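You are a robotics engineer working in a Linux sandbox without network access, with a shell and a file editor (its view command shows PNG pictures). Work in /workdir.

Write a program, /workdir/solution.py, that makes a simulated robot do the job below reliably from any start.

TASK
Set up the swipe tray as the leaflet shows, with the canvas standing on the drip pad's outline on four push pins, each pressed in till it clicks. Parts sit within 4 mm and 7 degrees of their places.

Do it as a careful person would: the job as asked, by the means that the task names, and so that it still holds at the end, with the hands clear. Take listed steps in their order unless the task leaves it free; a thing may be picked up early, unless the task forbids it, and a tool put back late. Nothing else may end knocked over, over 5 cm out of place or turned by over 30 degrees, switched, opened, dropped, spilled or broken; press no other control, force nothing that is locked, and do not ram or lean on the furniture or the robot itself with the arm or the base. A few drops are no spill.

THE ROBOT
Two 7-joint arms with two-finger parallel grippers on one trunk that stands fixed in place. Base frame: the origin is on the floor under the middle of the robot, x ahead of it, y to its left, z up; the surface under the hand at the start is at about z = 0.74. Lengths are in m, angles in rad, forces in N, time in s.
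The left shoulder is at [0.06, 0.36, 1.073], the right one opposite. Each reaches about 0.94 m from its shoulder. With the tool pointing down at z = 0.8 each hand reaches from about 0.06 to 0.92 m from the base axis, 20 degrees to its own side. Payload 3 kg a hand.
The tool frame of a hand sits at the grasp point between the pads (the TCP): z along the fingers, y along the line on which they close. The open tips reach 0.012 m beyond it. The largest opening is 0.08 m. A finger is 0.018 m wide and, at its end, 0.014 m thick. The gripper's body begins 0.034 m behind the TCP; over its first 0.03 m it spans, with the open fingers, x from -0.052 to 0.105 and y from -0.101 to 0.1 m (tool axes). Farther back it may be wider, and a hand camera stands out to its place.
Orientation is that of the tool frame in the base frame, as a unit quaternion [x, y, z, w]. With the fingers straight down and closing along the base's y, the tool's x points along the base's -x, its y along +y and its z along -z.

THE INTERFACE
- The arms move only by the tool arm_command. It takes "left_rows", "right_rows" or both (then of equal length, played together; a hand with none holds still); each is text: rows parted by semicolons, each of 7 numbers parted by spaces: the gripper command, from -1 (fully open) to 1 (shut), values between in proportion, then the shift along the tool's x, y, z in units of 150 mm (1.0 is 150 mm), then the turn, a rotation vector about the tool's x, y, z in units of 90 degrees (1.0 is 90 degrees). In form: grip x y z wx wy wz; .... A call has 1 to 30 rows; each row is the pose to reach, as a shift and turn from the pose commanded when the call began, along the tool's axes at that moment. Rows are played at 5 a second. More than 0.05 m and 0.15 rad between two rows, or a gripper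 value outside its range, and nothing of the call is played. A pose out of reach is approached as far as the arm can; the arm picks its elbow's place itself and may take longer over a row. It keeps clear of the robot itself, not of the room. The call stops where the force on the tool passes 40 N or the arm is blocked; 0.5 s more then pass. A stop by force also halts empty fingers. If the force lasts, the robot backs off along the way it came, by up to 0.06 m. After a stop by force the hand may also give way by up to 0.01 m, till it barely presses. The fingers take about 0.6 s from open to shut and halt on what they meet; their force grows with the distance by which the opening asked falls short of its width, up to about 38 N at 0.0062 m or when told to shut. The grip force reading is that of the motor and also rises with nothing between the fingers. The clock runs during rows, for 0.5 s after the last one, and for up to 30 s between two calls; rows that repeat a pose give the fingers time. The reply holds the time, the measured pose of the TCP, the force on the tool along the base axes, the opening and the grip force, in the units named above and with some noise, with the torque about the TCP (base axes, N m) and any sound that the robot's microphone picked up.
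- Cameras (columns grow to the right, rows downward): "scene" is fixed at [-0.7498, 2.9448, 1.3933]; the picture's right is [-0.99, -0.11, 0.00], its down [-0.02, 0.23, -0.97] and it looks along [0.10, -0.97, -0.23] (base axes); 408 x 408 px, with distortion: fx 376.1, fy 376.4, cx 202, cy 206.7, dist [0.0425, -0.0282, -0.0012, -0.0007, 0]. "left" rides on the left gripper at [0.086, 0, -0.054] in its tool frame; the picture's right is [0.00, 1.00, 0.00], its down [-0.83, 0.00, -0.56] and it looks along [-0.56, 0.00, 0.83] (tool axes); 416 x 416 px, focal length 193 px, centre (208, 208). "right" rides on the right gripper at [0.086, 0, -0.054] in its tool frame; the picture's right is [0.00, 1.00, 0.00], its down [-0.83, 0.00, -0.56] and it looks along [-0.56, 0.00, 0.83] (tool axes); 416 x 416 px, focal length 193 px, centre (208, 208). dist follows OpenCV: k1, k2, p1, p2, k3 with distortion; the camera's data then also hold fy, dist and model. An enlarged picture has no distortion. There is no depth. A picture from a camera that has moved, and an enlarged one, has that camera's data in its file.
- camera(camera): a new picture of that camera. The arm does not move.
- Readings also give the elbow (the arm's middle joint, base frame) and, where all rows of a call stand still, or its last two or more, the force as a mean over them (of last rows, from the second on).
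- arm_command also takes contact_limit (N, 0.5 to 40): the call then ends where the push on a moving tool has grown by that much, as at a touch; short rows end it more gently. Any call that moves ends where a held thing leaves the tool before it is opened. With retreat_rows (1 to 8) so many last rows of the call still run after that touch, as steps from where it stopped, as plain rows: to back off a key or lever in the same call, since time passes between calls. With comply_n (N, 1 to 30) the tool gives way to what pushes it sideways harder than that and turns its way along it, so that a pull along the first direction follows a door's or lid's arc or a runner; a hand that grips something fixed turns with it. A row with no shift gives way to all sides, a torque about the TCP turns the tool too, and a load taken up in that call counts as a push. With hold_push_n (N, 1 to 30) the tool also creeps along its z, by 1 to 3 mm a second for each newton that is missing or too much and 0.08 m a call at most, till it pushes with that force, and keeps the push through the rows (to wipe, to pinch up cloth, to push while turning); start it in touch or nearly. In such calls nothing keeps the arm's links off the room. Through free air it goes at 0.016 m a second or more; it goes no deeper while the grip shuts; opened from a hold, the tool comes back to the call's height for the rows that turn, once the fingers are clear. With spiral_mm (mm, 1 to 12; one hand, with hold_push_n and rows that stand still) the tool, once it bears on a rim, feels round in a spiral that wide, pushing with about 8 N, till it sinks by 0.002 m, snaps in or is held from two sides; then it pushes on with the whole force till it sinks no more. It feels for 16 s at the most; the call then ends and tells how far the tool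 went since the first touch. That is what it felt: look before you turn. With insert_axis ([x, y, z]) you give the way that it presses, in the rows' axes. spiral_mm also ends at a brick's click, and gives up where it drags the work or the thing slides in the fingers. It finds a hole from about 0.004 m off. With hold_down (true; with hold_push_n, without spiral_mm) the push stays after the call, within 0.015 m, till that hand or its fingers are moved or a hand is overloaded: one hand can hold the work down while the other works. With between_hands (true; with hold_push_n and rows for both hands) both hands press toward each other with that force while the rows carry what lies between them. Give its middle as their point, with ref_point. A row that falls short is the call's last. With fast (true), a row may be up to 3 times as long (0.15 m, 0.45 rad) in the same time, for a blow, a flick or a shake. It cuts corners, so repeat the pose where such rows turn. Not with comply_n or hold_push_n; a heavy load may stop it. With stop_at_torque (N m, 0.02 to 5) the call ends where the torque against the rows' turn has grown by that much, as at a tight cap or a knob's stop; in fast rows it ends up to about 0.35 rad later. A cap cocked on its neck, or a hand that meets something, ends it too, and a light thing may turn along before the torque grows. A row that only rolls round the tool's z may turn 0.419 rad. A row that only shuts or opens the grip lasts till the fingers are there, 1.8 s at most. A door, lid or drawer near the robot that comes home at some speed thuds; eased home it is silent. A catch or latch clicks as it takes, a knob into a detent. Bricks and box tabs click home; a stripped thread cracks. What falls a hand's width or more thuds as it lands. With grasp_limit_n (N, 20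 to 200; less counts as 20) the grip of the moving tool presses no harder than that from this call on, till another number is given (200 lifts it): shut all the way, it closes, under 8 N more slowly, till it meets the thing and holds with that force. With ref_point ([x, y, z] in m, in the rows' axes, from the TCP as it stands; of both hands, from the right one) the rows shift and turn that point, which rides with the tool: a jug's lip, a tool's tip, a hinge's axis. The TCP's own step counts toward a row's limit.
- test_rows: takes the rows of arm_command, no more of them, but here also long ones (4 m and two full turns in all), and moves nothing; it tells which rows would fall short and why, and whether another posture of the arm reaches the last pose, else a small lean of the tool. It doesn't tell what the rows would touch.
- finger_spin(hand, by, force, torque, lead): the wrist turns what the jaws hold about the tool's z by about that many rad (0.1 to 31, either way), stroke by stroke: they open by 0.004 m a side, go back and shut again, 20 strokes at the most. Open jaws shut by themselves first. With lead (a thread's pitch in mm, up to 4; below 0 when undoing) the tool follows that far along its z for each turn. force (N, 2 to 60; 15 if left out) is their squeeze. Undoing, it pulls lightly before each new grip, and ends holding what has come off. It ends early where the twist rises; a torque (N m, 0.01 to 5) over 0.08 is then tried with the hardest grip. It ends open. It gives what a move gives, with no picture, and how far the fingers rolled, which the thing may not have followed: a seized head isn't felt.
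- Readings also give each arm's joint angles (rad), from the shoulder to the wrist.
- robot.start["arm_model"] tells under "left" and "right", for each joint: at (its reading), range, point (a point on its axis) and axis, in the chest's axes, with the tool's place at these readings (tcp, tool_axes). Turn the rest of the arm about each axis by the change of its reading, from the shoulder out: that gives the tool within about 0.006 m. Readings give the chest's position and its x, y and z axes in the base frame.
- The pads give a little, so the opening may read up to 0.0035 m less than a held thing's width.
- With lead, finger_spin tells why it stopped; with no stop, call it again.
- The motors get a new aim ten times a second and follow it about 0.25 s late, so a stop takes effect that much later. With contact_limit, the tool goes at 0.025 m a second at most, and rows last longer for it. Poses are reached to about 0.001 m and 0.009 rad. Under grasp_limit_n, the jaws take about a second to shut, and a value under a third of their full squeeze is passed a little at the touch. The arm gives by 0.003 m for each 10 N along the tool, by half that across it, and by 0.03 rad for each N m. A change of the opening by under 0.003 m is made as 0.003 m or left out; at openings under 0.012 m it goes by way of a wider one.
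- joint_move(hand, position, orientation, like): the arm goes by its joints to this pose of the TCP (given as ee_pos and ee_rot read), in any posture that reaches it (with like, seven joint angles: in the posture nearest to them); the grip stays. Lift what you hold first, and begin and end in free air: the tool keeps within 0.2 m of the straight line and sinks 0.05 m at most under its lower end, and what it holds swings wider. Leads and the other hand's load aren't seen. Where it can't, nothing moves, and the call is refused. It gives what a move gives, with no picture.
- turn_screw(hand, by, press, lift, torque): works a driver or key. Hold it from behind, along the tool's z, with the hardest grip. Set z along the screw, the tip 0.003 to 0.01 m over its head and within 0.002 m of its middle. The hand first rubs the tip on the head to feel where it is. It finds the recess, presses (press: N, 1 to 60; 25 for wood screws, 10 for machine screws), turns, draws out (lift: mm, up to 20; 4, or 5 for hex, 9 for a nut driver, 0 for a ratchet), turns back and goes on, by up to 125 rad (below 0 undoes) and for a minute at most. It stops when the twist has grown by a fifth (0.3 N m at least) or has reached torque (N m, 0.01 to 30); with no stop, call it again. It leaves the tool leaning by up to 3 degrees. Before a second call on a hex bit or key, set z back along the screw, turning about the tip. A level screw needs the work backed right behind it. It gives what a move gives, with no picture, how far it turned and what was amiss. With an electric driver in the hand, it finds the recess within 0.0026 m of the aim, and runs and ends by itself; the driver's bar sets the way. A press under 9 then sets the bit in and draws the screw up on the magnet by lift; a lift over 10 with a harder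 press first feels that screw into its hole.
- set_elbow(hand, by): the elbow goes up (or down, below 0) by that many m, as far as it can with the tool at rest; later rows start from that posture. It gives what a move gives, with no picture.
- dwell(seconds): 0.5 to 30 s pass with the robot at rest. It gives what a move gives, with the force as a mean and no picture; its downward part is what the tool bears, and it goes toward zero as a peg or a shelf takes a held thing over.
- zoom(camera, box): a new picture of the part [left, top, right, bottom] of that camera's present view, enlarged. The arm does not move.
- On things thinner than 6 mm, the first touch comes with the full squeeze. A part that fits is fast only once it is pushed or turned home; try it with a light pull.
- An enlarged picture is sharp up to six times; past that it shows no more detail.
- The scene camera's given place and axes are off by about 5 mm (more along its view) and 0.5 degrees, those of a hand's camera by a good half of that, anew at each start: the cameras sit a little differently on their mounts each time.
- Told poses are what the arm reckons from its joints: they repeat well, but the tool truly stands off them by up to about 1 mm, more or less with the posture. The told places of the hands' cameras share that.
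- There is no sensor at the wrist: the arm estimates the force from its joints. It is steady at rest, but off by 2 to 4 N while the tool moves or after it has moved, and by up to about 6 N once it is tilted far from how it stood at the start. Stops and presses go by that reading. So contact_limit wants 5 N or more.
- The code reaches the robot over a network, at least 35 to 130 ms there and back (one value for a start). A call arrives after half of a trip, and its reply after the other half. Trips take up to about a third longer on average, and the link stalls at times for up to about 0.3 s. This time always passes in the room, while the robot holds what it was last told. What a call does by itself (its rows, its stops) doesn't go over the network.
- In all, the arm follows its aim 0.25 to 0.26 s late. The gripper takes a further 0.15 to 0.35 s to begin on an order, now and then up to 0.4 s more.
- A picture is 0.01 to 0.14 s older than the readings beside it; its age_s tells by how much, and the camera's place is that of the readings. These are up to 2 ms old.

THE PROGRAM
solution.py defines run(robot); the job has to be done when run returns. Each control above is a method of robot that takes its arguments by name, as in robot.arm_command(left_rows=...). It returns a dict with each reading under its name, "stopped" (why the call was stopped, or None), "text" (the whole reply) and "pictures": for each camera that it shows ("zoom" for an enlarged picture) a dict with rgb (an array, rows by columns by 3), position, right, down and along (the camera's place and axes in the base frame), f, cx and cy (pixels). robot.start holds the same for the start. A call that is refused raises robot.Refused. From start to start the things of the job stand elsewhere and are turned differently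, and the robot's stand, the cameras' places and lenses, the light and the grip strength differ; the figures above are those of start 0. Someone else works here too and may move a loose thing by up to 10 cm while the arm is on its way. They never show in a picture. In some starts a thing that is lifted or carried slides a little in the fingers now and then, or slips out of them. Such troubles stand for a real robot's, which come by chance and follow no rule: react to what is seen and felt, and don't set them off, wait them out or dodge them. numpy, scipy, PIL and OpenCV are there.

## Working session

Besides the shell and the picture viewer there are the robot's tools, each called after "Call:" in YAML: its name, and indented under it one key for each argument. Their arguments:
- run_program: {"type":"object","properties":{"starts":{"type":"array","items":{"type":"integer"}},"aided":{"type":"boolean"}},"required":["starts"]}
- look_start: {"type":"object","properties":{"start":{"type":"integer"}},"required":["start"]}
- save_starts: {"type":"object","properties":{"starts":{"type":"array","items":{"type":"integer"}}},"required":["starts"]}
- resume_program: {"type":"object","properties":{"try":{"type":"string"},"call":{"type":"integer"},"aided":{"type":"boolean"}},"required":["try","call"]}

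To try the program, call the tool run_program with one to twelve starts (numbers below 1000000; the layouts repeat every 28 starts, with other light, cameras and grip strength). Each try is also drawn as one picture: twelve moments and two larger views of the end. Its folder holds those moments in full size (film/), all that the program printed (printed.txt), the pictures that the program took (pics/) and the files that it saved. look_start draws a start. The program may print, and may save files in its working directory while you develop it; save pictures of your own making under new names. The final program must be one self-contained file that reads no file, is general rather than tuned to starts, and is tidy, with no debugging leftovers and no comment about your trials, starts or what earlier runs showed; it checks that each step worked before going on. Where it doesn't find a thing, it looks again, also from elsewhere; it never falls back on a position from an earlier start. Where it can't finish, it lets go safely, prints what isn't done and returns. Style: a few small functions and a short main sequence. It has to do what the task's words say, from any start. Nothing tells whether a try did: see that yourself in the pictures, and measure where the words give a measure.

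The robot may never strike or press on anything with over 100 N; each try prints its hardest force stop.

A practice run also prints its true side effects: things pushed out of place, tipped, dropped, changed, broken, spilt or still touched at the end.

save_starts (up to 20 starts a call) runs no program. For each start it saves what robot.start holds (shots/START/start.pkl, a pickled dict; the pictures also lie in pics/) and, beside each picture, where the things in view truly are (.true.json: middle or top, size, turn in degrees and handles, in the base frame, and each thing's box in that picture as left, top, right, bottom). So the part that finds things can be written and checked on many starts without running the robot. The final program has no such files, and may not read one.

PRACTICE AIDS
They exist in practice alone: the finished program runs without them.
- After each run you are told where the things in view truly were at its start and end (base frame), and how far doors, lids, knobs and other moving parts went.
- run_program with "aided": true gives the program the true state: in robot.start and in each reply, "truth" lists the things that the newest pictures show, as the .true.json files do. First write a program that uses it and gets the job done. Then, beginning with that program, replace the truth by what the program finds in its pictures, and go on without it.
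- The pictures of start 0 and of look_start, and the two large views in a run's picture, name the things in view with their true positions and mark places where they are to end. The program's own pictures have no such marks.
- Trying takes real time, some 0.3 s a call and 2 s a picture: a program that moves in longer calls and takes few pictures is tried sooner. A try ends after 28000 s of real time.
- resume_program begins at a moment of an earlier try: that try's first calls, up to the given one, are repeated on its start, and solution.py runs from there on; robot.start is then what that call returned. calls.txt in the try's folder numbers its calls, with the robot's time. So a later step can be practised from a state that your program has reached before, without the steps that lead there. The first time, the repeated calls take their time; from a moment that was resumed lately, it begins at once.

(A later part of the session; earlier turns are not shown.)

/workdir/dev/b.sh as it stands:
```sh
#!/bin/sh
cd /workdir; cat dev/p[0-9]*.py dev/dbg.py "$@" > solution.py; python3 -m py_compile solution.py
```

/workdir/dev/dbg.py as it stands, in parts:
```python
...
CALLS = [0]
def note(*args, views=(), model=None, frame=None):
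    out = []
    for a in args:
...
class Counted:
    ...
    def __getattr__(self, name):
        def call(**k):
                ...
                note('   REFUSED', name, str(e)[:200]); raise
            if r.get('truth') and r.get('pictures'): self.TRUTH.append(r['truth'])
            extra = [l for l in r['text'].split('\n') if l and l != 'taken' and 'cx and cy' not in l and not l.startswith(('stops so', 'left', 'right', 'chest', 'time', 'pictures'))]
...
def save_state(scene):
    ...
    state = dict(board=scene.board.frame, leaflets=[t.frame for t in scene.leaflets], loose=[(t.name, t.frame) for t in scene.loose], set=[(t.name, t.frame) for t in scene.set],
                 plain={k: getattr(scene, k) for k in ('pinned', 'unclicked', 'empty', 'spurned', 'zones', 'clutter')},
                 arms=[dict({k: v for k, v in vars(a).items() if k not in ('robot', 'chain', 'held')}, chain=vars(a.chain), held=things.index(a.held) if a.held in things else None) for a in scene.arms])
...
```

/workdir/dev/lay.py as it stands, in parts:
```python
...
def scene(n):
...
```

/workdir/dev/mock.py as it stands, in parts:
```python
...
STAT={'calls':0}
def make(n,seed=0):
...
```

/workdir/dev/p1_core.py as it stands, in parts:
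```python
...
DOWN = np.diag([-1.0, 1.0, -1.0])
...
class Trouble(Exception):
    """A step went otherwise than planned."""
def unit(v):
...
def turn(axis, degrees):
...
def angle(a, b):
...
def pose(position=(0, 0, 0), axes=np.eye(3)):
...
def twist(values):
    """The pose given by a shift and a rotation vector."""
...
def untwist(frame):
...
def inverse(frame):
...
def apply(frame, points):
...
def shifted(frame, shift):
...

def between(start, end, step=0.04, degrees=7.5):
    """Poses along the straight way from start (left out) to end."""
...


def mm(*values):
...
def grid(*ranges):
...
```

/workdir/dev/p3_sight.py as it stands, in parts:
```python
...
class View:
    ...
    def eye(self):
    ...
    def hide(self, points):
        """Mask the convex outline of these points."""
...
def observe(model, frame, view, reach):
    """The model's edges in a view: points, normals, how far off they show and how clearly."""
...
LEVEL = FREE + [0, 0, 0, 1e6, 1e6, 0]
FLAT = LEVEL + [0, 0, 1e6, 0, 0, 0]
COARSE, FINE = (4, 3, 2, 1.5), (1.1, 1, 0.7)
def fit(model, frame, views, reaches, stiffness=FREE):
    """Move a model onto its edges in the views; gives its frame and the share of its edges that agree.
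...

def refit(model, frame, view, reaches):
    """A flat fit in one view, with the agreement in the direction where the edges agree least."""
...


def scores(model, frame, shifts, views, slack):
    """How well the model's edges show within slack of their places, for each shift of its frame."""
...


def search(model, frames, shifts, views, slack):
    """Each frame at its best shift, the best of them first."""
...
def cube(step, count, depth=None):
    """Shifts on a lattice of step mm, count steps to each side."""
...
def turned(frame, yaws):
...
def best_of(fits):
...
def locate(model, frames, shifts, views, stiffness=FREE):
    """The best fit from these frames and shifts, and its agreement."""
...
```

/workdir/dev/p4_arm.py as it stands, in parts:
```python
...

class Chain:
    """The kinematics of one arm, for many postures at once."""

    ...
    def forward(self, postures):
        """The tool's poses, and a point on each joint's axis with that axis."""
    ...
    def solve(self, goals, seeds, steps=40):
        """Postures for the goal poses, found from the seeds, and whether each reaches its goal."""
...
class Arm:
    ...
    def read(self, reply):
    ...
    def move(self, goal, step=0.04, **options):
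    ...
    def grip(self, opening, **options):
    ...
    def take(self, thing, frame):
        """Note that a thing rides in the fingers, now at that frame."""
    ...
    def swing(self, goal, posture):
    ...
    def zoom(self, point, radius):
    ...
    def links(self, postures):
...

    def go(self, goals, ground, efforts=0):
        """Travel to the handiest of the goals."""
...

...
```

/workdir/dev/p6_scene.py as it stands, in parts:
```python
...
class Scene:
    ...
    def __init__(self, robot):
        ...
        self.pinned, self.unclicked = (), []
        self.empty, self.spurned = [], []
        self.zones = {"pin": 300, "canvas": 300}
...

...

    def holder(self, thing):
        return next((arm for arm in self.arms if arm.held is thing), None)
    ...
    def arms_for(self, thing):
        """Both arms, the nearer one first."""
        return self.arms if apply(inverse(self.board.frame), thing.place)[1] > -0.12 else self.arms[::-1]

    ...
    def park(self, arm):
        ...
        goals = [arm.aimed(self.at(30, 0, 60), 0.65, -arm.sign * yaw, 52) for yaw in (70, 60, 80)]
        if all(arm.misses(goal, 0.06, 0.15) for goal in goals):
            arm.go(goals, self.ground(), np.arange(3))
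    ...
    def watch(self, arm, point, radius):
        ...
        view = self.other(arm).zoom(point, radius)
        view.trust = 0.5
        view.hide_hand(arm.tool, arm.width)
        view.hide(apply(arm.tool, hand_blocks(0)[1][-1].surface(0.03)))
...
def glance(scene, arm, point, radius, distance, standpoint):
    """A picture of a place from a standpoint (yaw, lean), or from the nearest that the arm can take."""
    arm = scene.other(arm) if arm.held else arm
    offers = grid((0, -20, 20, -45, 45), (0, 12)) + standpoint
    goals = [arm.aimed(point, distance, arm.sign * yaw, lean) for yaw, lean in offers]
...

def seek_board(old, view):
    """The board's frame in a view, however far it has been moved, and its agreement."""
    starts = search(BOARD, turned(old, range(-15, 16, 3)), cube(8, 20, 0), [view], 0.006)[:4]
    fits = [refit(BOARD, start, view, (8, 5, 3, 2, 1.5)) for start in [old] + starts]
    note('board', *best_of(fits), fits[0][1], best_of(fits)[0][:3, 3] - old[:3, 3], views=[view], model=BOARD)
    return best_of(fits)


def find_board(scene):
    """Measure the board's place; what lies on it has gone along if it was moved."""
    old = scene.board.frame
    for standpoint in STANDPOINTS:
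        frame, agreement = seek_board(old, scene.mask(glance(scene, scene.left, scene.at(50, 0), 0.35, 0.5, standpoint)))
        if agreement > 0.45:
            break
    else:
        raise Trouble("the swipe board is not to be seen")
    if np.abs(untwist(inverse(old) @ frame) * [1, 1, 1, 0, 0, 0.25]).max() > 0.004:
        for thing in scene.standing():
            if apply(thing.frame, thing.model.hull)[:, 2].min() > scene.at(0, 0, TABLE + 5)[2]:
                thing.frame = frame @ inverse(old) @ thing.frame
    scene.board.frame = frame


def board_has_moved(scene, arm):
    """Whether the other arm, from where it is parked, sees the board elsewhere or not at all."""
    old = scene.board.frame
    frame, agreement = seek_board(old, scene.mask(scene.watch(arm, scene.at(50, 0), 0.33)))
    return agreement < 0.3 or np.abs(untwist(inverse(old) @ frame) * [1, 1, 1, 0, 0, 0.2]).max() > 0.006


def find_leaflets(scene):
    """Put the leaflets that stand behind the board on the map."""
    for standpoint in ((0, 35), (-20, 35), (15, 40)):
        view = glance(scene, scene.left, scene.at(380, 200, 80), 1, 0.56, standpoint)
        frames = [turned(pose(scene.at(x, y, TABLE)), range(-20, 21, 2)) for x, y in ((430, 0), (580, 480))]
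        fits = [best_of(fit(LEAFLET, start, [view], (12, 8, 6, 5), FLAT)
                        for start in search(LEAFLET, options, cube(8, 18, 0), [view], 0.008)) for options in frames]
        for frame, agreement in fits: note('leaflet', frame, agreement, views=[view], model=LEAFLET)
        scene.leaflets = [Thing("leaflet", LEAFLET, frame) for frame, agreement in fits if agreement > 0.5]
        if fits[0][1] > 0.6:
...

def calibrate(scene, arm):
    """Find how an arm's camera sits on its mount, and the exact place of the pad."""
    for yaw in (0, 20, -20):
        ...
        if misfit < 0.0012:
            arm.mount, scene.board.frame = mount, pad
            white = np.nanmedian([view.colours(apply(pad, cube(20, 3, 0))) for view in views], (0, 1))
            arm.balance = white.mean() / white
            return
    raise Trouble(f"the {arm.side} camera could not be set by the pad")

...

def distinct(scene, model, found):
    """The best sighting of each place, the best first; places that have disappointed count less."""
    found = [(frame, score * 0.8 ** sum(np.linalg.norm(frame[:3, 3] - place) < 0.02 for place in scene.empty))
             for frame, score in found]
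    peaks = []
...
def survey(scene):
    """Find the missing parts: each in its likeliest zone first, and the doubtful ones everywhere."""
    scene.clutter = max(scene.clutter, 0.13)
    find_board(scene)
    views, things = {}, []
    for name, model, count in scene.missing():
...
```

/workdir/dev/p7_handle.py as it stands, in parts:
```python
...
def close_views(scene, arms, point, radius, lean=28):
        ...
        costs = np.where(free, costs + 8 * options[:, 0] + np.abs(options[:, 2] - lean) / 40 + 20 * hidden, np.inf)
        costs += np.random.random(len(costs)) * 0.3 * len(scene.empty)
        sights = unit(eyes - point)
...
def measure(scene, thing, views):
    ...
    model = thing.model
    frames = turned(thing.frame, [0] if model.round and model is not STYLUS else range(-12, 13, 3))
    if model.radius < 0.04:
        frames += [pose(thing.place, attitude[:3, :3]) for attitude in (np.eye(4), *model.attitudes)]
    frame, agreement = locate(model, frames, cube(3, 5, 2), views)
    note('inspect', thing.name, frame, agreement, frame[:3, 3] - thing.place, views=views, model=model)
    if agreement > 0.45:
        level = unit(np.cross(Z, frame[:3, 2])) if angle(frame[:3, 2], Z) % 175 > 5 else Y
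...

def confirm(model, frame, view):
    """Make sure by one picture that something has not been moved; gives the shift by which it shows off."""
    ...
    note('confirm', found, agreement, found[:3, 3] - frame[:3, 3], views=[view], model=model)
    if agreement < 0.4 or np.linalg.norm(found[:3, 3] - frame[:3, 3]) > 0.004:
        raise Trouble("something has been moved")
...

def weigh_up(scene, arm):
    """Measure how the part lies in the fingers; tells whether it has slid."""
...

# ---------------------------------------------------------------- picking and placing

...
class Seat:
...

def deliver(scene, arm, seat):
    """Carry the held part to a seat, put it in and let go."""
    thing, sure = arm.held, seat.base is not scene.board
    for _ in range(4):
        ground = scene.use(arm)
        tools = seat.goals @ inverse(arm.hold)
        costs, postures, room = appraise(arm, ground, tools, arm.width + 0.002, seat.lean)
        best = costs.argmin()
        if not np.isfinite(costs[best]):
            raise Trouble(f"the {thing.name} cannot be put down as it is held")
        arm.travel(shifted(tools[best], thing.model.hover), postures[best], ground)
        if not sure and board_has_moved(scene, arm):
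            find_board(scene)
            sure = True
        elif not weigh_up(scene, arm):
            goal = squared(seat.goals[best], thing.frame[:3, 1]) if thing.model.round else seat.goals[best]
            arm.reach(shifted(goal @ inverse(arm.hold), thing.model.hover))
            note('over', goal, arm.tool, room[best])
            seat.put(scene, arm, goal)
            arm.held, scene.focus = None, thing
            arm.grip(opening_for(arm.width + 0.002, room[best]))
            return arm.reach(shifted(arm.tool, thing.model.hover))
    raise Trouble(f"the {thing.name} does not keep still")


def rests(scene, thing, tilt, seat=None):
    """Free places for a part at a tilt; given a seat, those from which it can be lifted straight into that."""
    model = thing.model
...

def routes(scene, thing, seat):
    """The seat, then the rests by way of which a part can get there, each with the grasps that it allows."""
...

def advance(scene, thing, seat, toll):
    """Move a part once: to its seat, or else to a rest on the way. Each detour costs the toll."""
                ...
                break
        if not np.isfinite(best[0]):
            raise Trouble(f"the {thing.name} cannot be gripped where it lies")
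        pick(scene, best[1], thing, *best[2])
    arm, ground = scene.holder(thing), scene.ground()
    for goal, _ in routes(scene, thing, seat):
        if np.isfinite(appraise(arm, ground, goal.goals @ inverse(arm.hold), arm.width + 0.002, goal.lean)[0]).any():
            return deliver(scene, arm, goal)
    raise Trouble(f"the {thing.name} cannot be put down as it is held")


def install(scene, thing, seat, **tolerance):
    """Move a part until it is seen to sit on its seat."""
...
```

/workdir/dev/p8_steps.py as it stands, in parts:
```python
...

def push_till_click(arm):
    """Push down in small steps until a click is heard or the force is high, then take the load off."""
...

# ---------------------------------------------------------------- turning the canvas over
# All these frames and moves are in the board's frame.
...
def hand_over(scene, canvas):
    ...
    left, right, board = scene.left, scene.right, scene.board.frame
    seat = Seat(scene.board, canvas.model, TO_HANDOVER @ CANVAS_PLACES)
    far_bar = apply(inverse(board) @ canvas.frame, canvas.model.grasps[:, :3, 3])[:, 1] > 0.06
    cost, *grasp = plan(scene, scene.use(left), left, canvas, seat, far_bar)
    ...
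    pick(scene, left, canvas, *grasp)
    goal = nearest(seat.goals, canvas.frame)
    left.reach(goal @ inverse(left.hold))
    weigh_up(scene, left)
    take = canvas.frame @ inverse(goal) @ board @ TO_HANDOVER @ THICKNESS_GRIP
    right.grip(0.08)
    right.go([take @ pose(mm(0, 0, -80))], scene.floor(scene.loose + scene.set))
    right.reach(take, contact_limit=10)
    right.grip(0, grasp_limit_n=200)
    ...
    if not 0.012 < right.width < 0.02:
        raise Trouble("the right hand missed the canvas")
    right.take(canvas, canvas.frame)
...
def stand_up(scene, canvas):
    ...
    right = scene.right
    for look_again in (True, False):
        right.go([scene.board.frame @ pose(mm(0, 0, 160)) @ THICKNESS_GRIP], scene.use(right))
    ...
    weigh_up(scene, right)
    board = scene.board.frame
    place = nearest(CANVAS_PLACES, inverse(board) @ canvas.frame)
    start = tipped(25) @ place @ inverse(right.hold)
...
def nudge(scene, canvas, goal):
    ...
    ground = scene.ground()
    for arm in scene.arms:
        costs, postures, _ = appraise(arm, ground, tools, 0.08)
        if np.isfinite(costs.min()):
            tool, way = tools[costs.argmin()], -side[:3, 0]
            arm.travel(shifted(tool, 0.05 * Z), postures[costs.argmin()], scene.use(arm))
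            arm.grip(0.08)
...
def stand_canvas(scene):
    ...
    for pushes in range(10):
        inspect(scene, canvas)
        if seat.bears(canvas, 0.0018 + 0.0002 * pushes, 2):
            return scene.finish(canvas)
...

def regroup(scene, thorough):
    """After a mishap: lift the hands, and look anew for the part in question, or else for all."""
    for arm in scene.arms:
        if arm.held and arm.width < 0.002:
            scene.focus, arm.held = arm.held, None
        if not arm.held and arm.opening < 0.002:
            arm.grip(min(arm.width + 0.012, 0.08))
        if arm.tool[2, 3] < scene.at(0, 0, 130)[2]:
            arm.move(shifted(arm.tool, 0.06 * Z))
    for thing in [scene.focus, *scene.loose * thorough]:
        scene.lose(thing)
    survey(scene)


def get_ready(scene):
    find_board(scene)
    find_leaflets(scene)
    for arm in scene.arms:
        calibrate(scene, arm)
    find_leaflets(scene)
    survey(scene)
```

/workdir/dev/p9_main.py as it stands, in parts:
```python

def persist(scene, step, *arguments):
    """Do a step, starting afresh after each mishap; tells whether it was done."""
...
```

```bash
cd /workdir; cp -r dev dev_bak_021; cat > /tmp/e.py <<'E'
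from dev.ed import *
# ---- sight
sub('p3_sight.py','def refit(','def scores(','''def slide(model, frame, view, reaches):
    """A flat fit in one far view, rated by a free one, which allows for the camera's own error."""
    frame = fit(model, frame, [view], reaches, FLAT)[0]
    return frame, fit(model, frame, [view], (reaches[-1], 0.85 * reaches[-1]))[1]


def refit(model, frame, view, reaches):
    """A flat fit in one view, with the agreement in the direction where the edges agree least."""
    frame, agreement = fit(model, frame, [view], reaches, FLAT)
    _, normals, offsets, weights = observe(model, frame, view, 0.002)
    facing = (normals @ ring(1, 0, 24)[0].T) ** 2
    return frame, min(agreement, *((weights * (np.abs(offsets) < 0.001)) @ facing + 4) / (facing.sum(0) + 4))


''')
rep('p1_core.py','def between(','''def apart(first, second, metres, degrees):
    """Whether two frames differ by more than that."""
    off = untwist(inverse(first) @ second)
    return np.linalg.norm(off[:3]) > metres or np.degrees(np.linalg.norm(off[3:])) > degrees


def between(''')
# ---- arm
sub('p4_arm.py','    def go(self','zzz' and None,'''    def bulk(self):
        """Points all over the hand and what it holds."""
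        load = apply(self.hold, self.held.model.hull) if self.held else np.zeros((0, 3))
        return np.concatenate([*hand_points(round(self.width, 2)), load])

    def go(self, goals, ground, efforts=0):
        """Travel to the handiest of the goals."""
        goals = np.array(goals)
        postures, costs = self.postures(goals, ground)
        costs = np.where(ground.clears(carried(goals, self.bulk()), 2, 0), costs + efforts, np.inf)
        if not np.isfinite(costs.min()):
            raise Trouble(f"the {self.side} arm does not reach that far")
        self.travel(goals[costs.argmin()], postures[costs.argmin()], ground)

    def crossing(self, ends, postures, ground):
        """The two ends of a way, raised until the arm can swing between them over all things; None if it cannot."""
        ends, postures = np.array(ends), np.array(postures)
        for level in ends[:, 2, 3].min() + mm(0, 40, 80, 130, 190, 260, 340):
            raised = np.array([shifted(end, max(level - end[2, 3], 0) * Z) for end in ends])
            found, reached = self.chain.solve(raised, postures)
            reached &= raised[:, 2, 3] > ends[:, 2, 3]
            ends[reached], postures[reached] = raised[reached], found[reached]
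            way = np.linspace(*postures, 40)
            swept = np.concatenate([carried(self.chain.forward(way)[0], self.bulk()), self.links(way)], 1)
            if ground.clears(swept, 16, 0.016).all():
                return ends, postures[1]
        return None

    def travel(self, goal, posture, ground):
        """Go to the goal over the top of all things: up, across by the joints, and down."""
        for halts in ([], [HIGH_POSTURE]):
            postures = np.array([self.posture, *halts, posture])
            ends = [self.tool, *self.chain.forward(postures)[0][1:-1], goal]
            legs = [self.crossing(ends[k:k + 2], postures[k:k + 2], ground) for k in range(len(ends) - 1)]
            if all(legs):
                break
        else:
            raise Trouble(f"the {self.side} arm finds no free way")
        for (start, end), posture in legs:
            self.reach(start, metres=0.02)
            try:
                self.swing(end, posture)
            except self.robot.Refused:
                self.reach(end, metres=0.02)
        self.reach(goal)

    def reach(self, goal, metres=0.003, **options):
        """Move straight to the goal, which has to be reached."""
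        for _ in range(2):
            if apart(self.tool, goal, 0.002, 0.9) and self.move(goal, **options):
                break
        if apart(self.tool, goal, metres, 750 * metres):
            raise Trouble(f"the {self.side} hand was held up")
''')
rep('p4_arm.py','class Chain:','''HIGH_POSTURE = np.array([0, 0, 0, 1.9, 0, 1.2, 0])


class Chain:''')
# ---- scene
rep('p6_scene.py','if all(arm.misses(goal, 0.06, 0.15) for goal in goals):','if all(apart(arm.tool, goal, 0.06, 9) for goal in goals):')
rep('p6_scene.py','''        view.trust = 0.5
''','''        view.trust = 3
''')
rep('p6_scene.py','''    arm = scene.other(arm) if arm.held else arm
''','''    arm = scene.other(arm) if arm.held and arm.held.name == "canvas" else arm
''')
sub('p6_scene.py','def seek_board(','def calibrate(','''def seek_board(old, view):
    """The board's frame in a view, however far it has been moved, and its agreement."""
    starts = search(BOARD, turned(old, range(-15, 16, 3)), cube(8, 20, 0), [view], 0.006)[:4]
    fits = [slide(BOARD, start, view, (8, 5, 3)) for start in [old] + starts]
    note('board', *best_of(fits), fits[0][1], best_of(fits)[0][:3, 3] - old[:3, 3], views=[view], model=BOARD)
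    return best_of(fits)


def spot_board(scene):
    """The board's rough frame, from far."""
    for standpoint in STANDPOINTS:
        view = scene.mask(glance(scene, scene.left, scene.at(50, 0), 0.35, 0.5, standpoint))
        frame, agreement = seek_board(scene.board.frame, view)
        if agreement > 0.45:
            return frame
    raise Trouble("the swipe board is not to be seen")


def follow_board(scene):
    """Measure the board's place anew if it has been moved; what lies on it has gone along."""
    frame = spot_board(scene)
    if apart(frame, scene.board.frame, 0.007, 1):
        scene.move_board(frame)
        views = [scene.mask(glance(scene, arm, scene.at(50, 0), 0.2, 0.36, (-45, 25))) for arm in scene.arms]
        scene.move_board(fit(BOARD, frame, views, (5, 3, 2, 1.5), LEVEL)[0])
        note('board moved', scene.board.frame, views=views, model=BOARD)


def oversee(scene, arm):
    """The parked arm's view of what the other holds, set right by the board; none if that is not seen in its place."""
    board, wide = scene.board.frame, scene.mask(scene.watch(arm, scene.at(50, 0), 0.33))
    frame, agreement = seek_board(board, wide)
    if agreement < 0.4 or apart(frame, board, 0.008, 1.2):
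        return []
    view = scene.watch(arm, arm.held.place, arm.held.model.radius + 0.012)
    view.frame = board @ inverse(fit(BOARD, frame, [wide], (3, 2.5, 2, 1.5))[0]) @ view.frame
    return [view]


def find_leaflets(scene):
    """Put the leaflets that stand behind the board on the map."""
    for standpoint in ((0, 35), (-20, 35), (15, 40)):
        view = glance(scene, scene.left, scene.at(380, 200, 80), 1, 0.56, standpoint)
        frames = [turned(pose(scene.at(x, y, TABLE)), range(-20, 21, 2)) for x, y in ((430, 0), (580, 480))]
        fits = [best_of(slide(LEAFLET, start, view, (12, 8, 6))
                        for start in search(LEAFLET, options, cube(8, 18, 0), [view], 0.008)) for options in frames]
        for frame, agreement in fits: note('leaflet', frame, agreement, views=[view], model=LEAFLET)
        scene.leaflets = [Thing("leaflet", LEAFLET, frame) for frame, agreement in fits if agreement > 0.5]
        if fits[0][1] > 0.6:
            scene.clutter = min(scene.clutter, 0.13)
            return
    raise Trouble("the leaflet is not to be seen")


''')
rep('p6_scene.py','''    """Find how an arm's camera sits on its mount, and the exact place of the pad."""''','''    """Find how an arm's camera sits on its mount; gives the frame in which it then sees the pad."""''')
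rep('p6_scene.py','''            arm.mount, scene.board.frame = mount, pad
''','')
rep('p6_scene.py','''            arm.balance = white.mean() / white
            return
''','''            arm.mount, arm.balance = mount, arm.balance * white.mean() / white
            return pad
''')
rep('p6_scene.py','''    find_board(scene)
    views, things''','''    views, things''')
rep('p6_scene.py','''    def holder(self''','''    def move_board(self, frame):
        for thing in self.standing():
            if apply(thing.frame, thing.model.hull)[:, 2].min() > self.at(0, 0, TABLE + 5)[2]:
                thing.frame = frame @ inverse(self.board.frame) @ thing.frame
        self.board.frame = frame

    def holder(self''')
rep('p6_scene.py','''        """Both arms, the nearer one first."""
        return self.arms if apply(inverse(self.board.frame), thing.place)[1] > -0.12 else self.arms[::-1]''','''        """Both arms, the nearer one first."""
        return self.arms if apply(inverse(self.board.frame), thing.place)[1] > -0.12 else self.arms[::-1]''')
rep('p6_scene.py','''        self.empty, self.spurned = [], []''','''        self.empty, self.spurned, self.awkward = [], [], []''')
rep('p1_core.py','def between(','''def midway(first, second):
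    return first @ twist(untwist(inverse(first) @ second) / 2)


def between(''')
# ---- handling
rep('p7_handle.py','costs += np.random.random(len(costs)) * 0.3 * len(scene.empty)','costs += np.random.default_rng(len(scene.empty)).random(len(costs)) * min(0.3 * len(scene.empty), 1.5)')
rep('p7_handle.py','''    frames = turned(thing.frame, [0] if model.round and model is not STYLUS else range(-12, 13, 3))
    if model.radius < 0.04:
        frames += [pose(thing.place, attitude[:3, :3]) for attitude in (np.eye(4), *model.attitudes)]
''','''    if model.radius < 0.04:
        frames = [pose(thing.place, attitude[:3, :3]) for attitude in (thing.frame, np.eye(4), *model.attitudes)]
    else:
        frames = turned(thing.frame, grid((0, 180), range(-12, 13, 3)).sum(1))
''')
rep('p7_handle.py','def confirm(model, frame, view):','def confirm(model, frame, view, least=0.4):')
rep('p7_handle.py','if agreement < 0.4 or np.linalg.norm(found','if agreement < least or np.linalg.norm(found')
sub('p7_handle.py','def weigh_up(','# ---------------------------------------------------------------- picking','''def weigh_up(arm, views):
    """Measure how the part lies in the fingers, in these views and the hand's own; tells whether it has slid."""
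    thing, model, old = arm.held, arm.held.model, arm.held.frame
    views = [arm.zoom(thing.place, model.radius + 0.012), *views]
    if arm.width < 0.002:
        raise Trouble(f"the {thing.name} has slipped out")
    frame, agreement = fit(model, old, views, COARSE[1:] + FINE)
    first = agreement
    if agreement < 0.55 and (len(views) > 1 or model.radius < 0.04):
        pivot = arm.tool[:3, 3]
        swung = [pose(pivot, turn(axis, by)) @ pose(-pivot) @ old
                 for axis in arm.tool[:3, 1:3].T for by in (*range(-40, 41, 8), -4, 4)]
        frame, agreement = best_of([(frame, agreement + 0.1), locate(model, swung, cube(3, 3), views)])
    note('in hand', thing.name, inverse(arm.tool) @ frame, first, agreement, apply(inverse(arm.tool), frame[:3, 3]) - arm.hold[:3, 3], angle(old[:3, 2], frame[:3, 2]), arm.width, views=views, model=model, frame=frame, truth=(thing.name, frame, old))
    if agreement < 0.35:
        return False
    if model.round:
        old, frame = (squared(either, arm.tool[:3, 1]) for either in (old, frame))
    if len(views) == 1:
        sight = unit(frame[:3, 3] - views[0].eye)
        frame = shifted(frame, np.clip((old - frame)[:3, 3] @ sight, -0.004, 0.004) * sight)
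    arm.take(thing, frame if apart(old, frame, 0.002, 0.12 / model.radius) else midway(old, frame))
    return apart(old, thing.frame, 0.005, 5)


''')
sub('p7_handle.py','def deliver(','def rests(','''def deliver(scene, arm, seat):
    """Carry the held part to a seat, put it in and let go."""
    thing, doubted = arm.held, False
    for _ in range(5):
        ground = scene.use(arm)
        tools = seat.goals @ inverse(arm.hold)
        costs, postures, room = appraise(arm, ground, tools, arm.width + 0.002, seat.lean)
        best = costs.argmin()
        if not np.isfinite(costs[best]):
            raise Trouble(f"the {thing.name} cannot be put down as it is held")
        arm.travel(shifted(tools[best], thing.model.hover), postures[best], ground)
        views = oversee(scene, arm)
        if not views and not doubted:
            follow_board(scene)
            doubted = True
        elif not weigh_up(arm, views):
            goal = squared(seat.goals[best], thing.frame[:3, 1]) if thing.model.round else seat.goals[best]
            arm.reach(shifted(goal @ inverse(arm.hold), thing.model.hover))
            note('over', goal, arm.tool, room[best])
            seat.put(scene, arm, goal)
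            arm.held, scene.focus = None, thing
            arm.grip(opening_for(arm.width + 0.002, room[best]))
            return arm.reach(shifted(arm.tool, thing.model.hover))
    raise Trouble(f"the {thing.name} does not keep still")


''')
sub('p7_handle.py','def routes(','def advance(','''def routes(scene, thing, seat=None):
    """The seat, then the rests by way of which a part can get there, each with the grasps that it allows."""
    model = thing.model
    if seat:
        yield seat, model.firm
    if thing.name != "canvas":
        if len(model.tilts) > 1:
            yield rests(scene, thing, model.tilts[0], seat), model.firm
        else:
            yield Seat(scene.board, model, model.perches), model.firm
        lying = min(model.tilts, key=lambda tilt: abs(tilt - 90))
        for tilt in (lying, lying + 20, lying - 20):
            yield rests(scene, thing, tilt), np.full(len(model.firm), True)
        if scene.holder(thing):
            yield rests(scene, thing, thing.tilt), None


def lay_off(scene, arm, seat=None):
    """Put the held part on the seat, or else on the best rest that its hold allows."""
    ground = scene.ground()
    for goal, _ in routes(scene, arm.held, seat):
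        if np.isfinite(appraise(arm, ground, goal.goals @ inverse(arm.hold), arm.width + 0.002, goal.lean)[0]).any():
            return deliver(scene, arm, goal)
    raise Trouble(f"the {arm.held.name} cannot be put down as it is held")


''')
sub('p7_handle.py','''        if not np.isfinite(best[0]):
            raise Trouble(f"the {thing.name} cannot be gripped''','def install(','''        if not np.isfinite(best[0]):
            scene.awkward.append(thing.place)
            raise Trouble(f"the {thing.name} cannot be gripped where it lies")
        pick(scene, best[1], thing, *best[2])
    lay_off(scene, scene.holder(thing), seat)


''')
rep('p7_handle.py',"frame[:3, 3] - thing.place, views=views, model=model)","frame[:3, 3] - thing.place, views=views, model=model, truth=(thing.name, frame))")
# ---- steps
sub('p8_steps.py','def push_till_click(','# ---------------------------------------------------------------- turning','''def push_till_click(arm, bottom):
    """Feel down toward a pose, push on until a click is heard or the force is high, then take the load off."""
    arm.clicked = False
    arm.move(bottom, step=0.002, contact_limit=12)
    note('feel', arm.tool[:3, 3] - bottom[:3, 3], arm.force / 1000)
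    for _ in range(14):
        if arm.clicked or abs(arm.force[2]) > 32 or arm.move(shifted(arm.tool, -0.0015 * Z)):
            break
        note('   push', arm.tool[2, 3], arm.force / 1000)
    for _ in range(3):
        if abs(arm.force[2]) > 5:
            arm.move(shifted(arm.tool, abs(arm.force[2]) * 0.00027 * Z))
    note('   eased', arm.tool[2, 3] - bottom[2, 3], arm.force / 1000, arm.clicked)
    return arm.clicked


def press_in(scene, arm, goal):
    """Press the held pin into its hole, trying round about if it does not sink; then it belongs to the canvas."""
    canvas = scene.focus = scene.find("canvas")
    mouth = goal @ pose(mm(0, 0, -11.5))
    view = arm.zoom(mouth[:3, 3], 0.03)
    view.hide(apply(arm.held.frame, PIN.hull))
    home = shifted(goal @ inverse(arm.hold), confirm(HOLE, mouth, view, 0.6))
    for aside in (np.zeros(3), *ring(0.0017, 0, 6)[0]):
        arm.move(shifted(home, aside + 0.014 * Z))
        if push_till_click(arm, shifted(home, aside)) or arm.tool[2, 3] < home[2, 3] + 0.005:
            break
        arm.move(shifted(arm.tool, 0.005 * Z))
    else:
        raise Trouble("the pin does not find its hole")
    hole = min(HOLES, key=lambda hole: np.linalg.norm(apply(canvas.frame, mm(*hole, 20)) - goal[:3, 3]))
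    if not arm.clicked:
        scene.unclicked.append(hole)
    scene.loose.remove(arm.held)
    scene.pinned = tuple(sorted((*scene.pinned, hole)))
    canvas.model = canvas_model(scene.pinned)


def press_home(scene, canvas, hole):
    """Press once more, with the shut fingers, on a pin that has not clicked."""
    arm, top = scene.left, apply(canvas.frame, mm(*hole, 31.5 + 11))
    arm.go(turned(pose(top + 0.02 * Z, DOWN), range(0, 360, 30)), scene.use(arm))
    arm.grip(0, grasp_limit_n=200)
    if push_till_click(arm, shifted(arm.tool, -0.02 * Z)) or arm.tool[2, 3] < top[2] + 0.001:
        scene.unclicked.remove(hole)
    arm.reach(shifted(arm.tool, 0.05 * Z))


def pin_canvas(scene):
    """Press pins into the canvas until each corner has one that has clicked."""
    for _ in range(2 * len(HOLES)):
        canvas = lay_canvas(scene)
        if scene.unclicked:
            press_home(scene, canvas, scene.unclicked[0])
        elif len(scene.pinned) < len(HOLES):
            seats = [pose(mm(*hole, 20)) for hole in HOLES if hole not in scene.pinned]
            pin = min(scene.named("pin") or [scene.find("pin")], key=lambda pin: (near(pin.frame, scene.awkward), pin.tilt))
            install(scene, pin, Seat(canvas, PIN, seats, lean=13, put=press_in))
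        else:
            return
    raise Trouble("a pin does not click")


''')
rep('p6_scene.py','''def distinct(''','''def near(frame, places):
    return sum(np.linalg.norm(frame[:3, 3] - place) < 0.02 for place in places)


def distinct(''')
rep('p6_scene.py','''    found = [(frame, score * 0.8 ** sum(np.linalg.norm(frame[:3, 3] - place) < 0.02 for place in scene.empty))
             for frame, score in found]''','''    found = [(frame, score * 0.8 ** near(frame, scene.empty)) for frame, score in found]''')
rep('p8_steps.py','    weigh_up(scene, left)\n','    weigh_up(left, oversee(scene, left))\n')
rep('p8_steps.py','''        raise Trouble("the right hand missed the canvas")''','''        right.grip(0.08)
        right.move(right.tool @ pose(mm(0, 0, -80)))
        raise Trouble("the right hand missed the canvas")''')
sub('p8_steps.py','    for look_again in (True, False):','    board = scene.board.frame\n    place','''    for doubted in (False, True):
        right.go([scene.board.frame @ pose(mm(0, 0, 160)) @ THICKNESS_GRIP], scene.use(right))
        views = oversee(scene, right)
        if views or doubted:
            break
        follow_board(scene)
    weigh_up(right, views)
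''')
rep('p8_steps.py','''        inspect(scene, canvas)
        if seat''','''        views = [scene.mask(view) for view in inspect(scene, canvas)]
        frame, agreement = fit(BOARD, scene.board.frame, views, (3, 2, 1.5), LEVEL)
        note('outline', frame, agreement, frame[:3, 3] - scene.board.place, views=views, model=BOARD)
        if seat''')
sub('p9_main.py','def regroup(','def persist(','''def regroup(scene, thorough):
    """After a mishap: lift the hands, look anew for the part in question or else for all, and free the hands."""
    for arm in scene.arms:
        if arm.held and arm.width < 0.002:
            scene.focus, arm.held = arm.held, None
        if not arm.held and arm.opening < 0.002:
            arm.grip(min(arm.width + 0.012, 0.08))
        if arm.tool[2, 3] < scene.at(0, 0, 130)[2]:
            arm.move(shifted(arm.tool, 0.06 * Z))
    scene.clutter = 0.13
    follow_board(scene)
    for thing in [scene.focus, *scene.loose * thorough]:
        scene.lose(thing)
    survey(scene)
    for arm in scene.arms:
        if arm.held and arm.held.name != "canvas":
            lay_off(scene, arm)


def get_ready(scene):
    scene.board.frame = spot_board(scene)
    find_leaflets(scene)
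    scene.board.frame = midway(*[calibrate(scene, arm) for arm in scene.arms])
    find_leaflets(scene)
    survey(scene)


''')
rep('p9_main.py','''    for arm in scene.arms:
        scene.park(arm)''','''    for arm in scene.arms:
        try:
            scene.park(arm)
        except Trouble:
            pass''')
rep('p6_scene.py','''    scene.clutter = max(scene.clutter, 0.13)
    views, things''','''    views, things''')
rep('dbg.py','def note(*args, views=(), model=None, frame=None):\n    out = []','''TRUE = []
def against(name, *frames):
    if not TRUE or not TRUE[-1]: return ''
    key = name.replace(' pot', ' paint pot'); c = [t for t in TRUE[-1] if key in t['name'] and 'holder' not in t['name']]
    if not c: return 'unseen'
    mid = lambda f: apply(f, [0, 0, -0.005 * (name == 'pin')])
    t = min(c, key=lambda t: np.linalg.norm(np.array(t['centre']) - mid(frames[0])))
    return 'ERR ' + ' '.join(str(np.round((f[:3, 3] - t['centre']) * 1000, 1).tolist()) for f in frames) + ' tilt %s/' % t.get('tilt') + '/'.join('%.1f' % angle(f[:3, 2], Z) for f in frames)
def note(*args, views=(), model=None, frame=None, truth=None):
    if truth: args = (*args, against(*truth))
    out = []''')
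rep('dbg.py',"if r.get('truth') and r.get('pictures'): self.TRUTH.append(r['truth'])","if r.get('truth') and r.get('pictures'): TRUE[:] = [r['truth']]")
rep('dbg.py',"'empty', 'spurned',","'empty', 'spurned', 'awkward',")
rep('dbg.py',"scene.focus = None\n","scene.focus = None; vars(scene).setdefault('awkward', [])\n")
E
python3 - < /tmp/e.py && dev/b.sh dev/x_once.py; grep -n 'misses\|find_board\|board_has' solution.py; python3 - <<'E'
import pickle
L=pickle.load(open('/workdir/dev/layouts.pkl','rb')); print(L[0][0][:3]); print([t for t in L[0][0] if 'pin' in t['name']][0])
E
```

```text
638:    def misses(self, goal, metres, radians):
645:            if self.misses(goal, 0.002, 0.015) and self.move(goal, **options):
647:        if self.misses(goal, 0.003, 0.04):
945:        if all(arm.misses(goal, 0.06, 0.15) for goal in goals):
986:def find_board(scene):
1002:def board_has_moved(scene, arm):
1080:    find_board(scene)
1300:        if not sure and board_has_moved(scene, arm):
1301:            find_board(scene)
1522:        if not (look_again and board_has_moved(scene, right)):
1524:        find_board(scene)
1611:    find_board(scene)
[{'name': 'small blank canvas', 'centre': [0.49, 0.27, 0.757], 'size': [0.203, 0.152, 0.017], 'yaw': 0.0, 'tilt': 0, 'foot_top_z': [0.749, 0.766], 'box': [59, 203, 94, 210]}, {'name': 'white paint pot', 'centre': [0.516, -0.283, 0.771], 'size': [0.05, 0.05, 0.045], 'yaw': 25.0, 'tilt': 0, 'foot_top_z': [0.749, 0.794]}, {'name': 'copper paint pot', 'centre': [0.749, -0.365, 0.761], 'size': [0.05, 0.05, 0.045], 'yaw': 46.0, 'tilt': 80, 'foot_top_z': [0.728, 0.794], 'box': [76, 187, 83, 193]}]
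{'name': 'giant push pin', 'centre': [0.512, 0.399, 0.752], 'size': [0.025, 0.025, 0.033], 'yaw': 14.0, 'tilt': 94, 'foot_top_z': [0.735, 0.768]}Traceback (most recent call last):
  File "<stdin>", line 364, in <module>
  File "/workdir/dev/ed.py", line 2, in sub
    path='/workdir/dev/'+path; s=open(path).read(); i=s.index(a); j=s.index(b,i) if b else len(s); open(path,'w').write(s[:i]+new+s[j:])
                                                      ~~~~~~~^^^
ValueError: substring not found
```

```bash
cd /workdir; grep -n '^def \|^SEATS' dev/p8_steps.py dev/p9_main.py | tail -9; python3 - <<'E'
s=open('/tmp/e.py').read()
i=s.index("sub('p9_main.py','def regroup(")
rest="from dev.ed import *\n"+s[i:].replace("sub('p9_main.py','def regroup(','def persist(',","sub('p8_steps.py','def regroup(',None,",1)
open('/tmp/e2.py','w').write(rest)
E
tail -n 25 dev/p8_steps.py | head -8; head -5 dev/p9_main.py
```

```text
dev/p8_steps.py:132:def stand_up(scene, canvas):
dev/p8_steps.py:159:def nudge(scene, canvas, goal):
dev/p8_steps.py:183:def stand_canvas(scene):
dev/p8_steps.py:203:SEATS = {**{f"{colour} pot": [pose(mm(*well, TRAY_FLOOR + 22.5))] for colour, well in WELLS.items()},
dev/p8_steps.py:207:def put_in(scene, name):
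dev/p8_steps.py:214:def regroup(scene, thorough):
dev/p8_steps.py:228:def get_ready(scene):
dev/p9_main.py:3:def persist(scene, step, *arguments):
dev/p9_main.py:18:def run(robot):
    install(scene, thing, Seat(scene.board, thing.model, SEATS[name]))
    scene.finish(thing)


def regroup(scene, thorough):
    """After a mishap: lift the hands, and look anew for the part in question, or else for all."""
    for arm in scene.arms:
        if arm.held and arm.width < 0.002:


def persist(scene, step, *arguments):
    """Do a step, starting afresh after each mishap; tells whether it was done."""
    for attempt in range(7):
```

```bash
cd /workdir; python3 - < /tmp/e2.py && dev/b.sh dev/x_once.py; grep -n 'misses\|find_board\|board_has' solution.py; cat >> dev/mock.py <<'E'

# ---- perception stubs and a whole dry run
def dry(n,verbose=False):
    S,things=make(n); truth={id(t):t.frame.copy() for t in things}
    W.spot_board=lambda scene:(W.glance(scene,scene.left,scene.at(50,0),0.35,0.5,(0,5)),scene.board.frame)[1]
    def leaf(scene): W.glance(scene,scene.left,scene.at(380,200,80),1,0.56,(0,35)); scene.clutter=0.13
    W.find_leaflets=leaf
    def cal(scene,arm):
        for d,by,lean in ((0.36,0,0),(0.3,-70,38),(0.3,50,33)): W.glance(scene,arm,scene.board.place,0.15,d,(by,lean))
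        arm.go([pose(scene.at(0,0,160),turn(Y,40)@DOWN)],scene.floor()); return scene.board.frame
    W.calibrate=cal
    def sv(scene):
        for z in (300,-300,0):
            for sp in W.STANDPOINTS: W.glance(scene,scene.right if z<0 else scene.left,scene.at(75,z),0.3,0.46,sp)
        [W.glance(scene, arm, scene.at(50, 0), 0.2, 0.36, (-45, 25)) for arm in scene.arms]
        scene.loose+=things; scene.clutter=0
    W.survey=sv
    W.measure=lambda *a:True; W.confirm=lambda *a:np.zeros(3); W.oversee=lambda *a:[1]; W.weigh_up=lambda *a:False
    W.fit=lambda m,f,*a:(f,1)
    def ptc(arm,b): arm.move(b); arm.clicked=True; return True
    W.push_till_click=ptc
    if not hasattr(W,'_pick'): W._pick=W.pick
    def pk(scene,arm,thing,tool,posture,width,room):
        arm.want=width-0.001; STAT['picks'].append(thing.name[:3]+arm.side[0]+str(room)); W._pick(scene,arm,thing,tool,posture,width,room); arm.want=0.016
    W.pick=pk
    def grip(self,opening,**o): self.opening=opening; self.width=opening or getattr(self,'want',0.016); return self.width
    Arm.grip=grip
    STAT.update(calls=0,picks=[]); t0=time.process_time(); out='ok'
    import traceback
    try:
        W.get_ready(S); W.pin_canvas(S); W.stand_canvas(S)
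        c=S.find('canvas'); f=c.frame
        for k,(dx,dy) in enumerate(((5,0),(-5,0),(0,5),(0,-5))):
            c.frame=shifted(f,mm(dx,dy,0)); W.nudge(S,c,f)
        c.frame=f
        for name in SEATS:
            if S.named(name): W.put_in(S,name)
        for a in S.arms: S.park(a)
    except Trouble as e:
        out='FAIL %s '%e+' < '.join('%s:%d'%(f.name,f.lineno) for f in traceback.extract_tb(e.__traceback__)[::-1][:6])
    print(n,out,STAT['calls'],'%.0fs'%(time.process_time()-t0),' '.join(STAT['picks']),flush=True); return S
E
(python3 -c "
from dev.mock import *
for n in (1,5,8): dry(n)" &  python3 -c "
from dev.mock import *
for n in (14,22,23): dry(n)"; wait)
```

```text
14 FAIL the left hand was held up reach:204 < hand_over:114 < stand_canvas:187 < dry:71 198 63s canl4 pinl2 pinl4 pinl2 pinl2 pinl2 pinl2 pinl4 pinl2 pinl4 pinl2 pinl2 canl4
1 ok 343 87s canl2 pinl4 pinl4 pinl2 pinl4 pinl4 pinl2 pinl4 pinl2 pinl2 canl4 whir4 copr4 tear4 umbr4 yelr2 yelr8 carr4 styr2
5 ok 352 86s canl4 pinl4 pinl2 pinl4 pinl2 pinl2 pinl2 pinl2 pinl4 pinl2 pinl2 canl4 whir2 copr4 tear4 navr4 umbr4 yelr4 carr4 styr2
22 ok 392 104s canl2 pinl4 pinl4 pinl4 pinl4 pinl4 pinl4 pinl4 pinl2 pinl4 pinl4 pinl4 pinl4 canl4 whir4 copr4 tear2 tear2 navr4 umbr4 yelr4 carr4 styr2
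23 FAIL the left hand was held up reach:204 < hand_over:114 < stand_canvas:187 < dry:71 163 45s canl4 pinl2 pinl2 pinl2 pinl4 pinl2 pinl4 pinl2 pinl4 canl4
8 ok 329 70s canl2 pinl4 pinl4 pinl2 pinl2 pinl2 pinl2 pinl4 pinl4 canl4 whir4 copr4 tear4 navr4 umbr4 yelr2 carr4 styr2
```

```bash
cd /workdir; python3 - <<'E'
from dev.ed import *
rep('p8_steps.py','''    seat = Seat(scene.board, canvas.model, TO_HANDOVER @ CANVAS_PLACES)
''','''    seat = Seat(scene.board, canvas.model, nearest(TO_HANDOVER @ CANVAS_PLACES, inverse(board) @ canvas.frame))
''')
rep('p8_steps.py','''    goal = nearest(seat.goals, canvas.frame)
    left.reach(goal @ inverse(left.hold))
''','''    goal = seat.goals[0]
    left.go([goal @ inverse(left.hold)], scene.ground())
''')
E
(python3 -c "
from dev.mock import *
for n in (14,0,2,3,4): dry(n)" &  python3 -c "
from dev.mock import *
for n in (23,6,7,9,10): dry(n)"; wait)
```

```text
23 ok 316 72s canl4 pinl2 pinl2 pinl2 pinl4 pinl2 pinl4 pinl2 pinl4 canl4 whir4 copr4 tear4 navr4 umbr2 carr4 styr2
14 ok 349 91s canl4 pinl2 pinl4 pinl2 pinl2 pinl2 pinl2 pinl4 pinl2 pinl4 pinl2 pinl2 canl4 whir4 copr4 tear2 navr4 yelr4 carr4 styr2
6 ok 379 91s canl2 pinl4 pinl2 pinl2 pinl4 pinl2 pinl4 pinl4 pinl2 pinl2 pinl4 pinl4 canl4 whir4 copr4 tear4 navr2 navr2 umbr4 yelr4 carr4 styr2
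0 FAIL the copper pot does not come to sit install:297 < put_in:210 < dry:77 322 92s canl8 pinl4 pinl2 pinl2 pinl2 pinl2 pinl2 pinl2 pinl4 pinl2 pinl4 canl4 whir4 copr2 copr2 copr2 copr2 copr2 copr2
7 ok 377 99s canl2 pinl4 pinl4 pinl4 pinl4 pinl4 pinl4 pinl2 pinl4 pinl4 pinl4 pinl4 canl4 whir2 whir2 copr4 tear4 navr4 umbr2 yelr2 carr4 styr2
2 ok 352 86s canl4 pinl2 pinl2 pinl4 pinl2 pinl2 pinl4 pinl2 pinl2 pinl2 pinl2 canl4 whir4 copr4 tear4 navr4 umbr2 yelr4 carr4 styr2
9 ok 334 76s canl2 pinl2 pinl4 pinl4 pinl2 pinl2 pinl4 pinl2 pinl2 canl4 whir4 copr4 tear4 navr2 umbr2 yelr4 carr4 styr2
3 ok 325 80s canl2 pinl4 pinl2 pinl4 pinl4 pinl2 pinl2 pinl2 pinl2 pinl2 canl4 whir4 copr4 tear2 navr4 yelr4 carr4 styr2
10 ok 332 76s canl8 pinl4 pinl4 pinl2 pinl2 pinl4 pinl4 pinl4 pinl4 canl4 whir4 copr4 tear4 navr4 umbr4 yelr4 carr4 styr2
4 ok 356 80s canl4 pinl2 pinl2 pinl4 pinl2 pinl4 pinl2 pinl4 pinl4 pinl2 pinl4 canl4 whir4 copr4 tear4 navr4 umbr4 yelr4 carr4 styr2
```

```bash
cd /workdir; dev/b.sh dev/x_once.py; wc -l solution.py; (nohup python3 -c "
from dev.mock import *
for n in (11,12,13,15,16,17,18,19,20,21,24,25,26,27): dry(n)" > /tmp/mock1.txt 2>&1 &)
```

```text
1790 solution.py
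```

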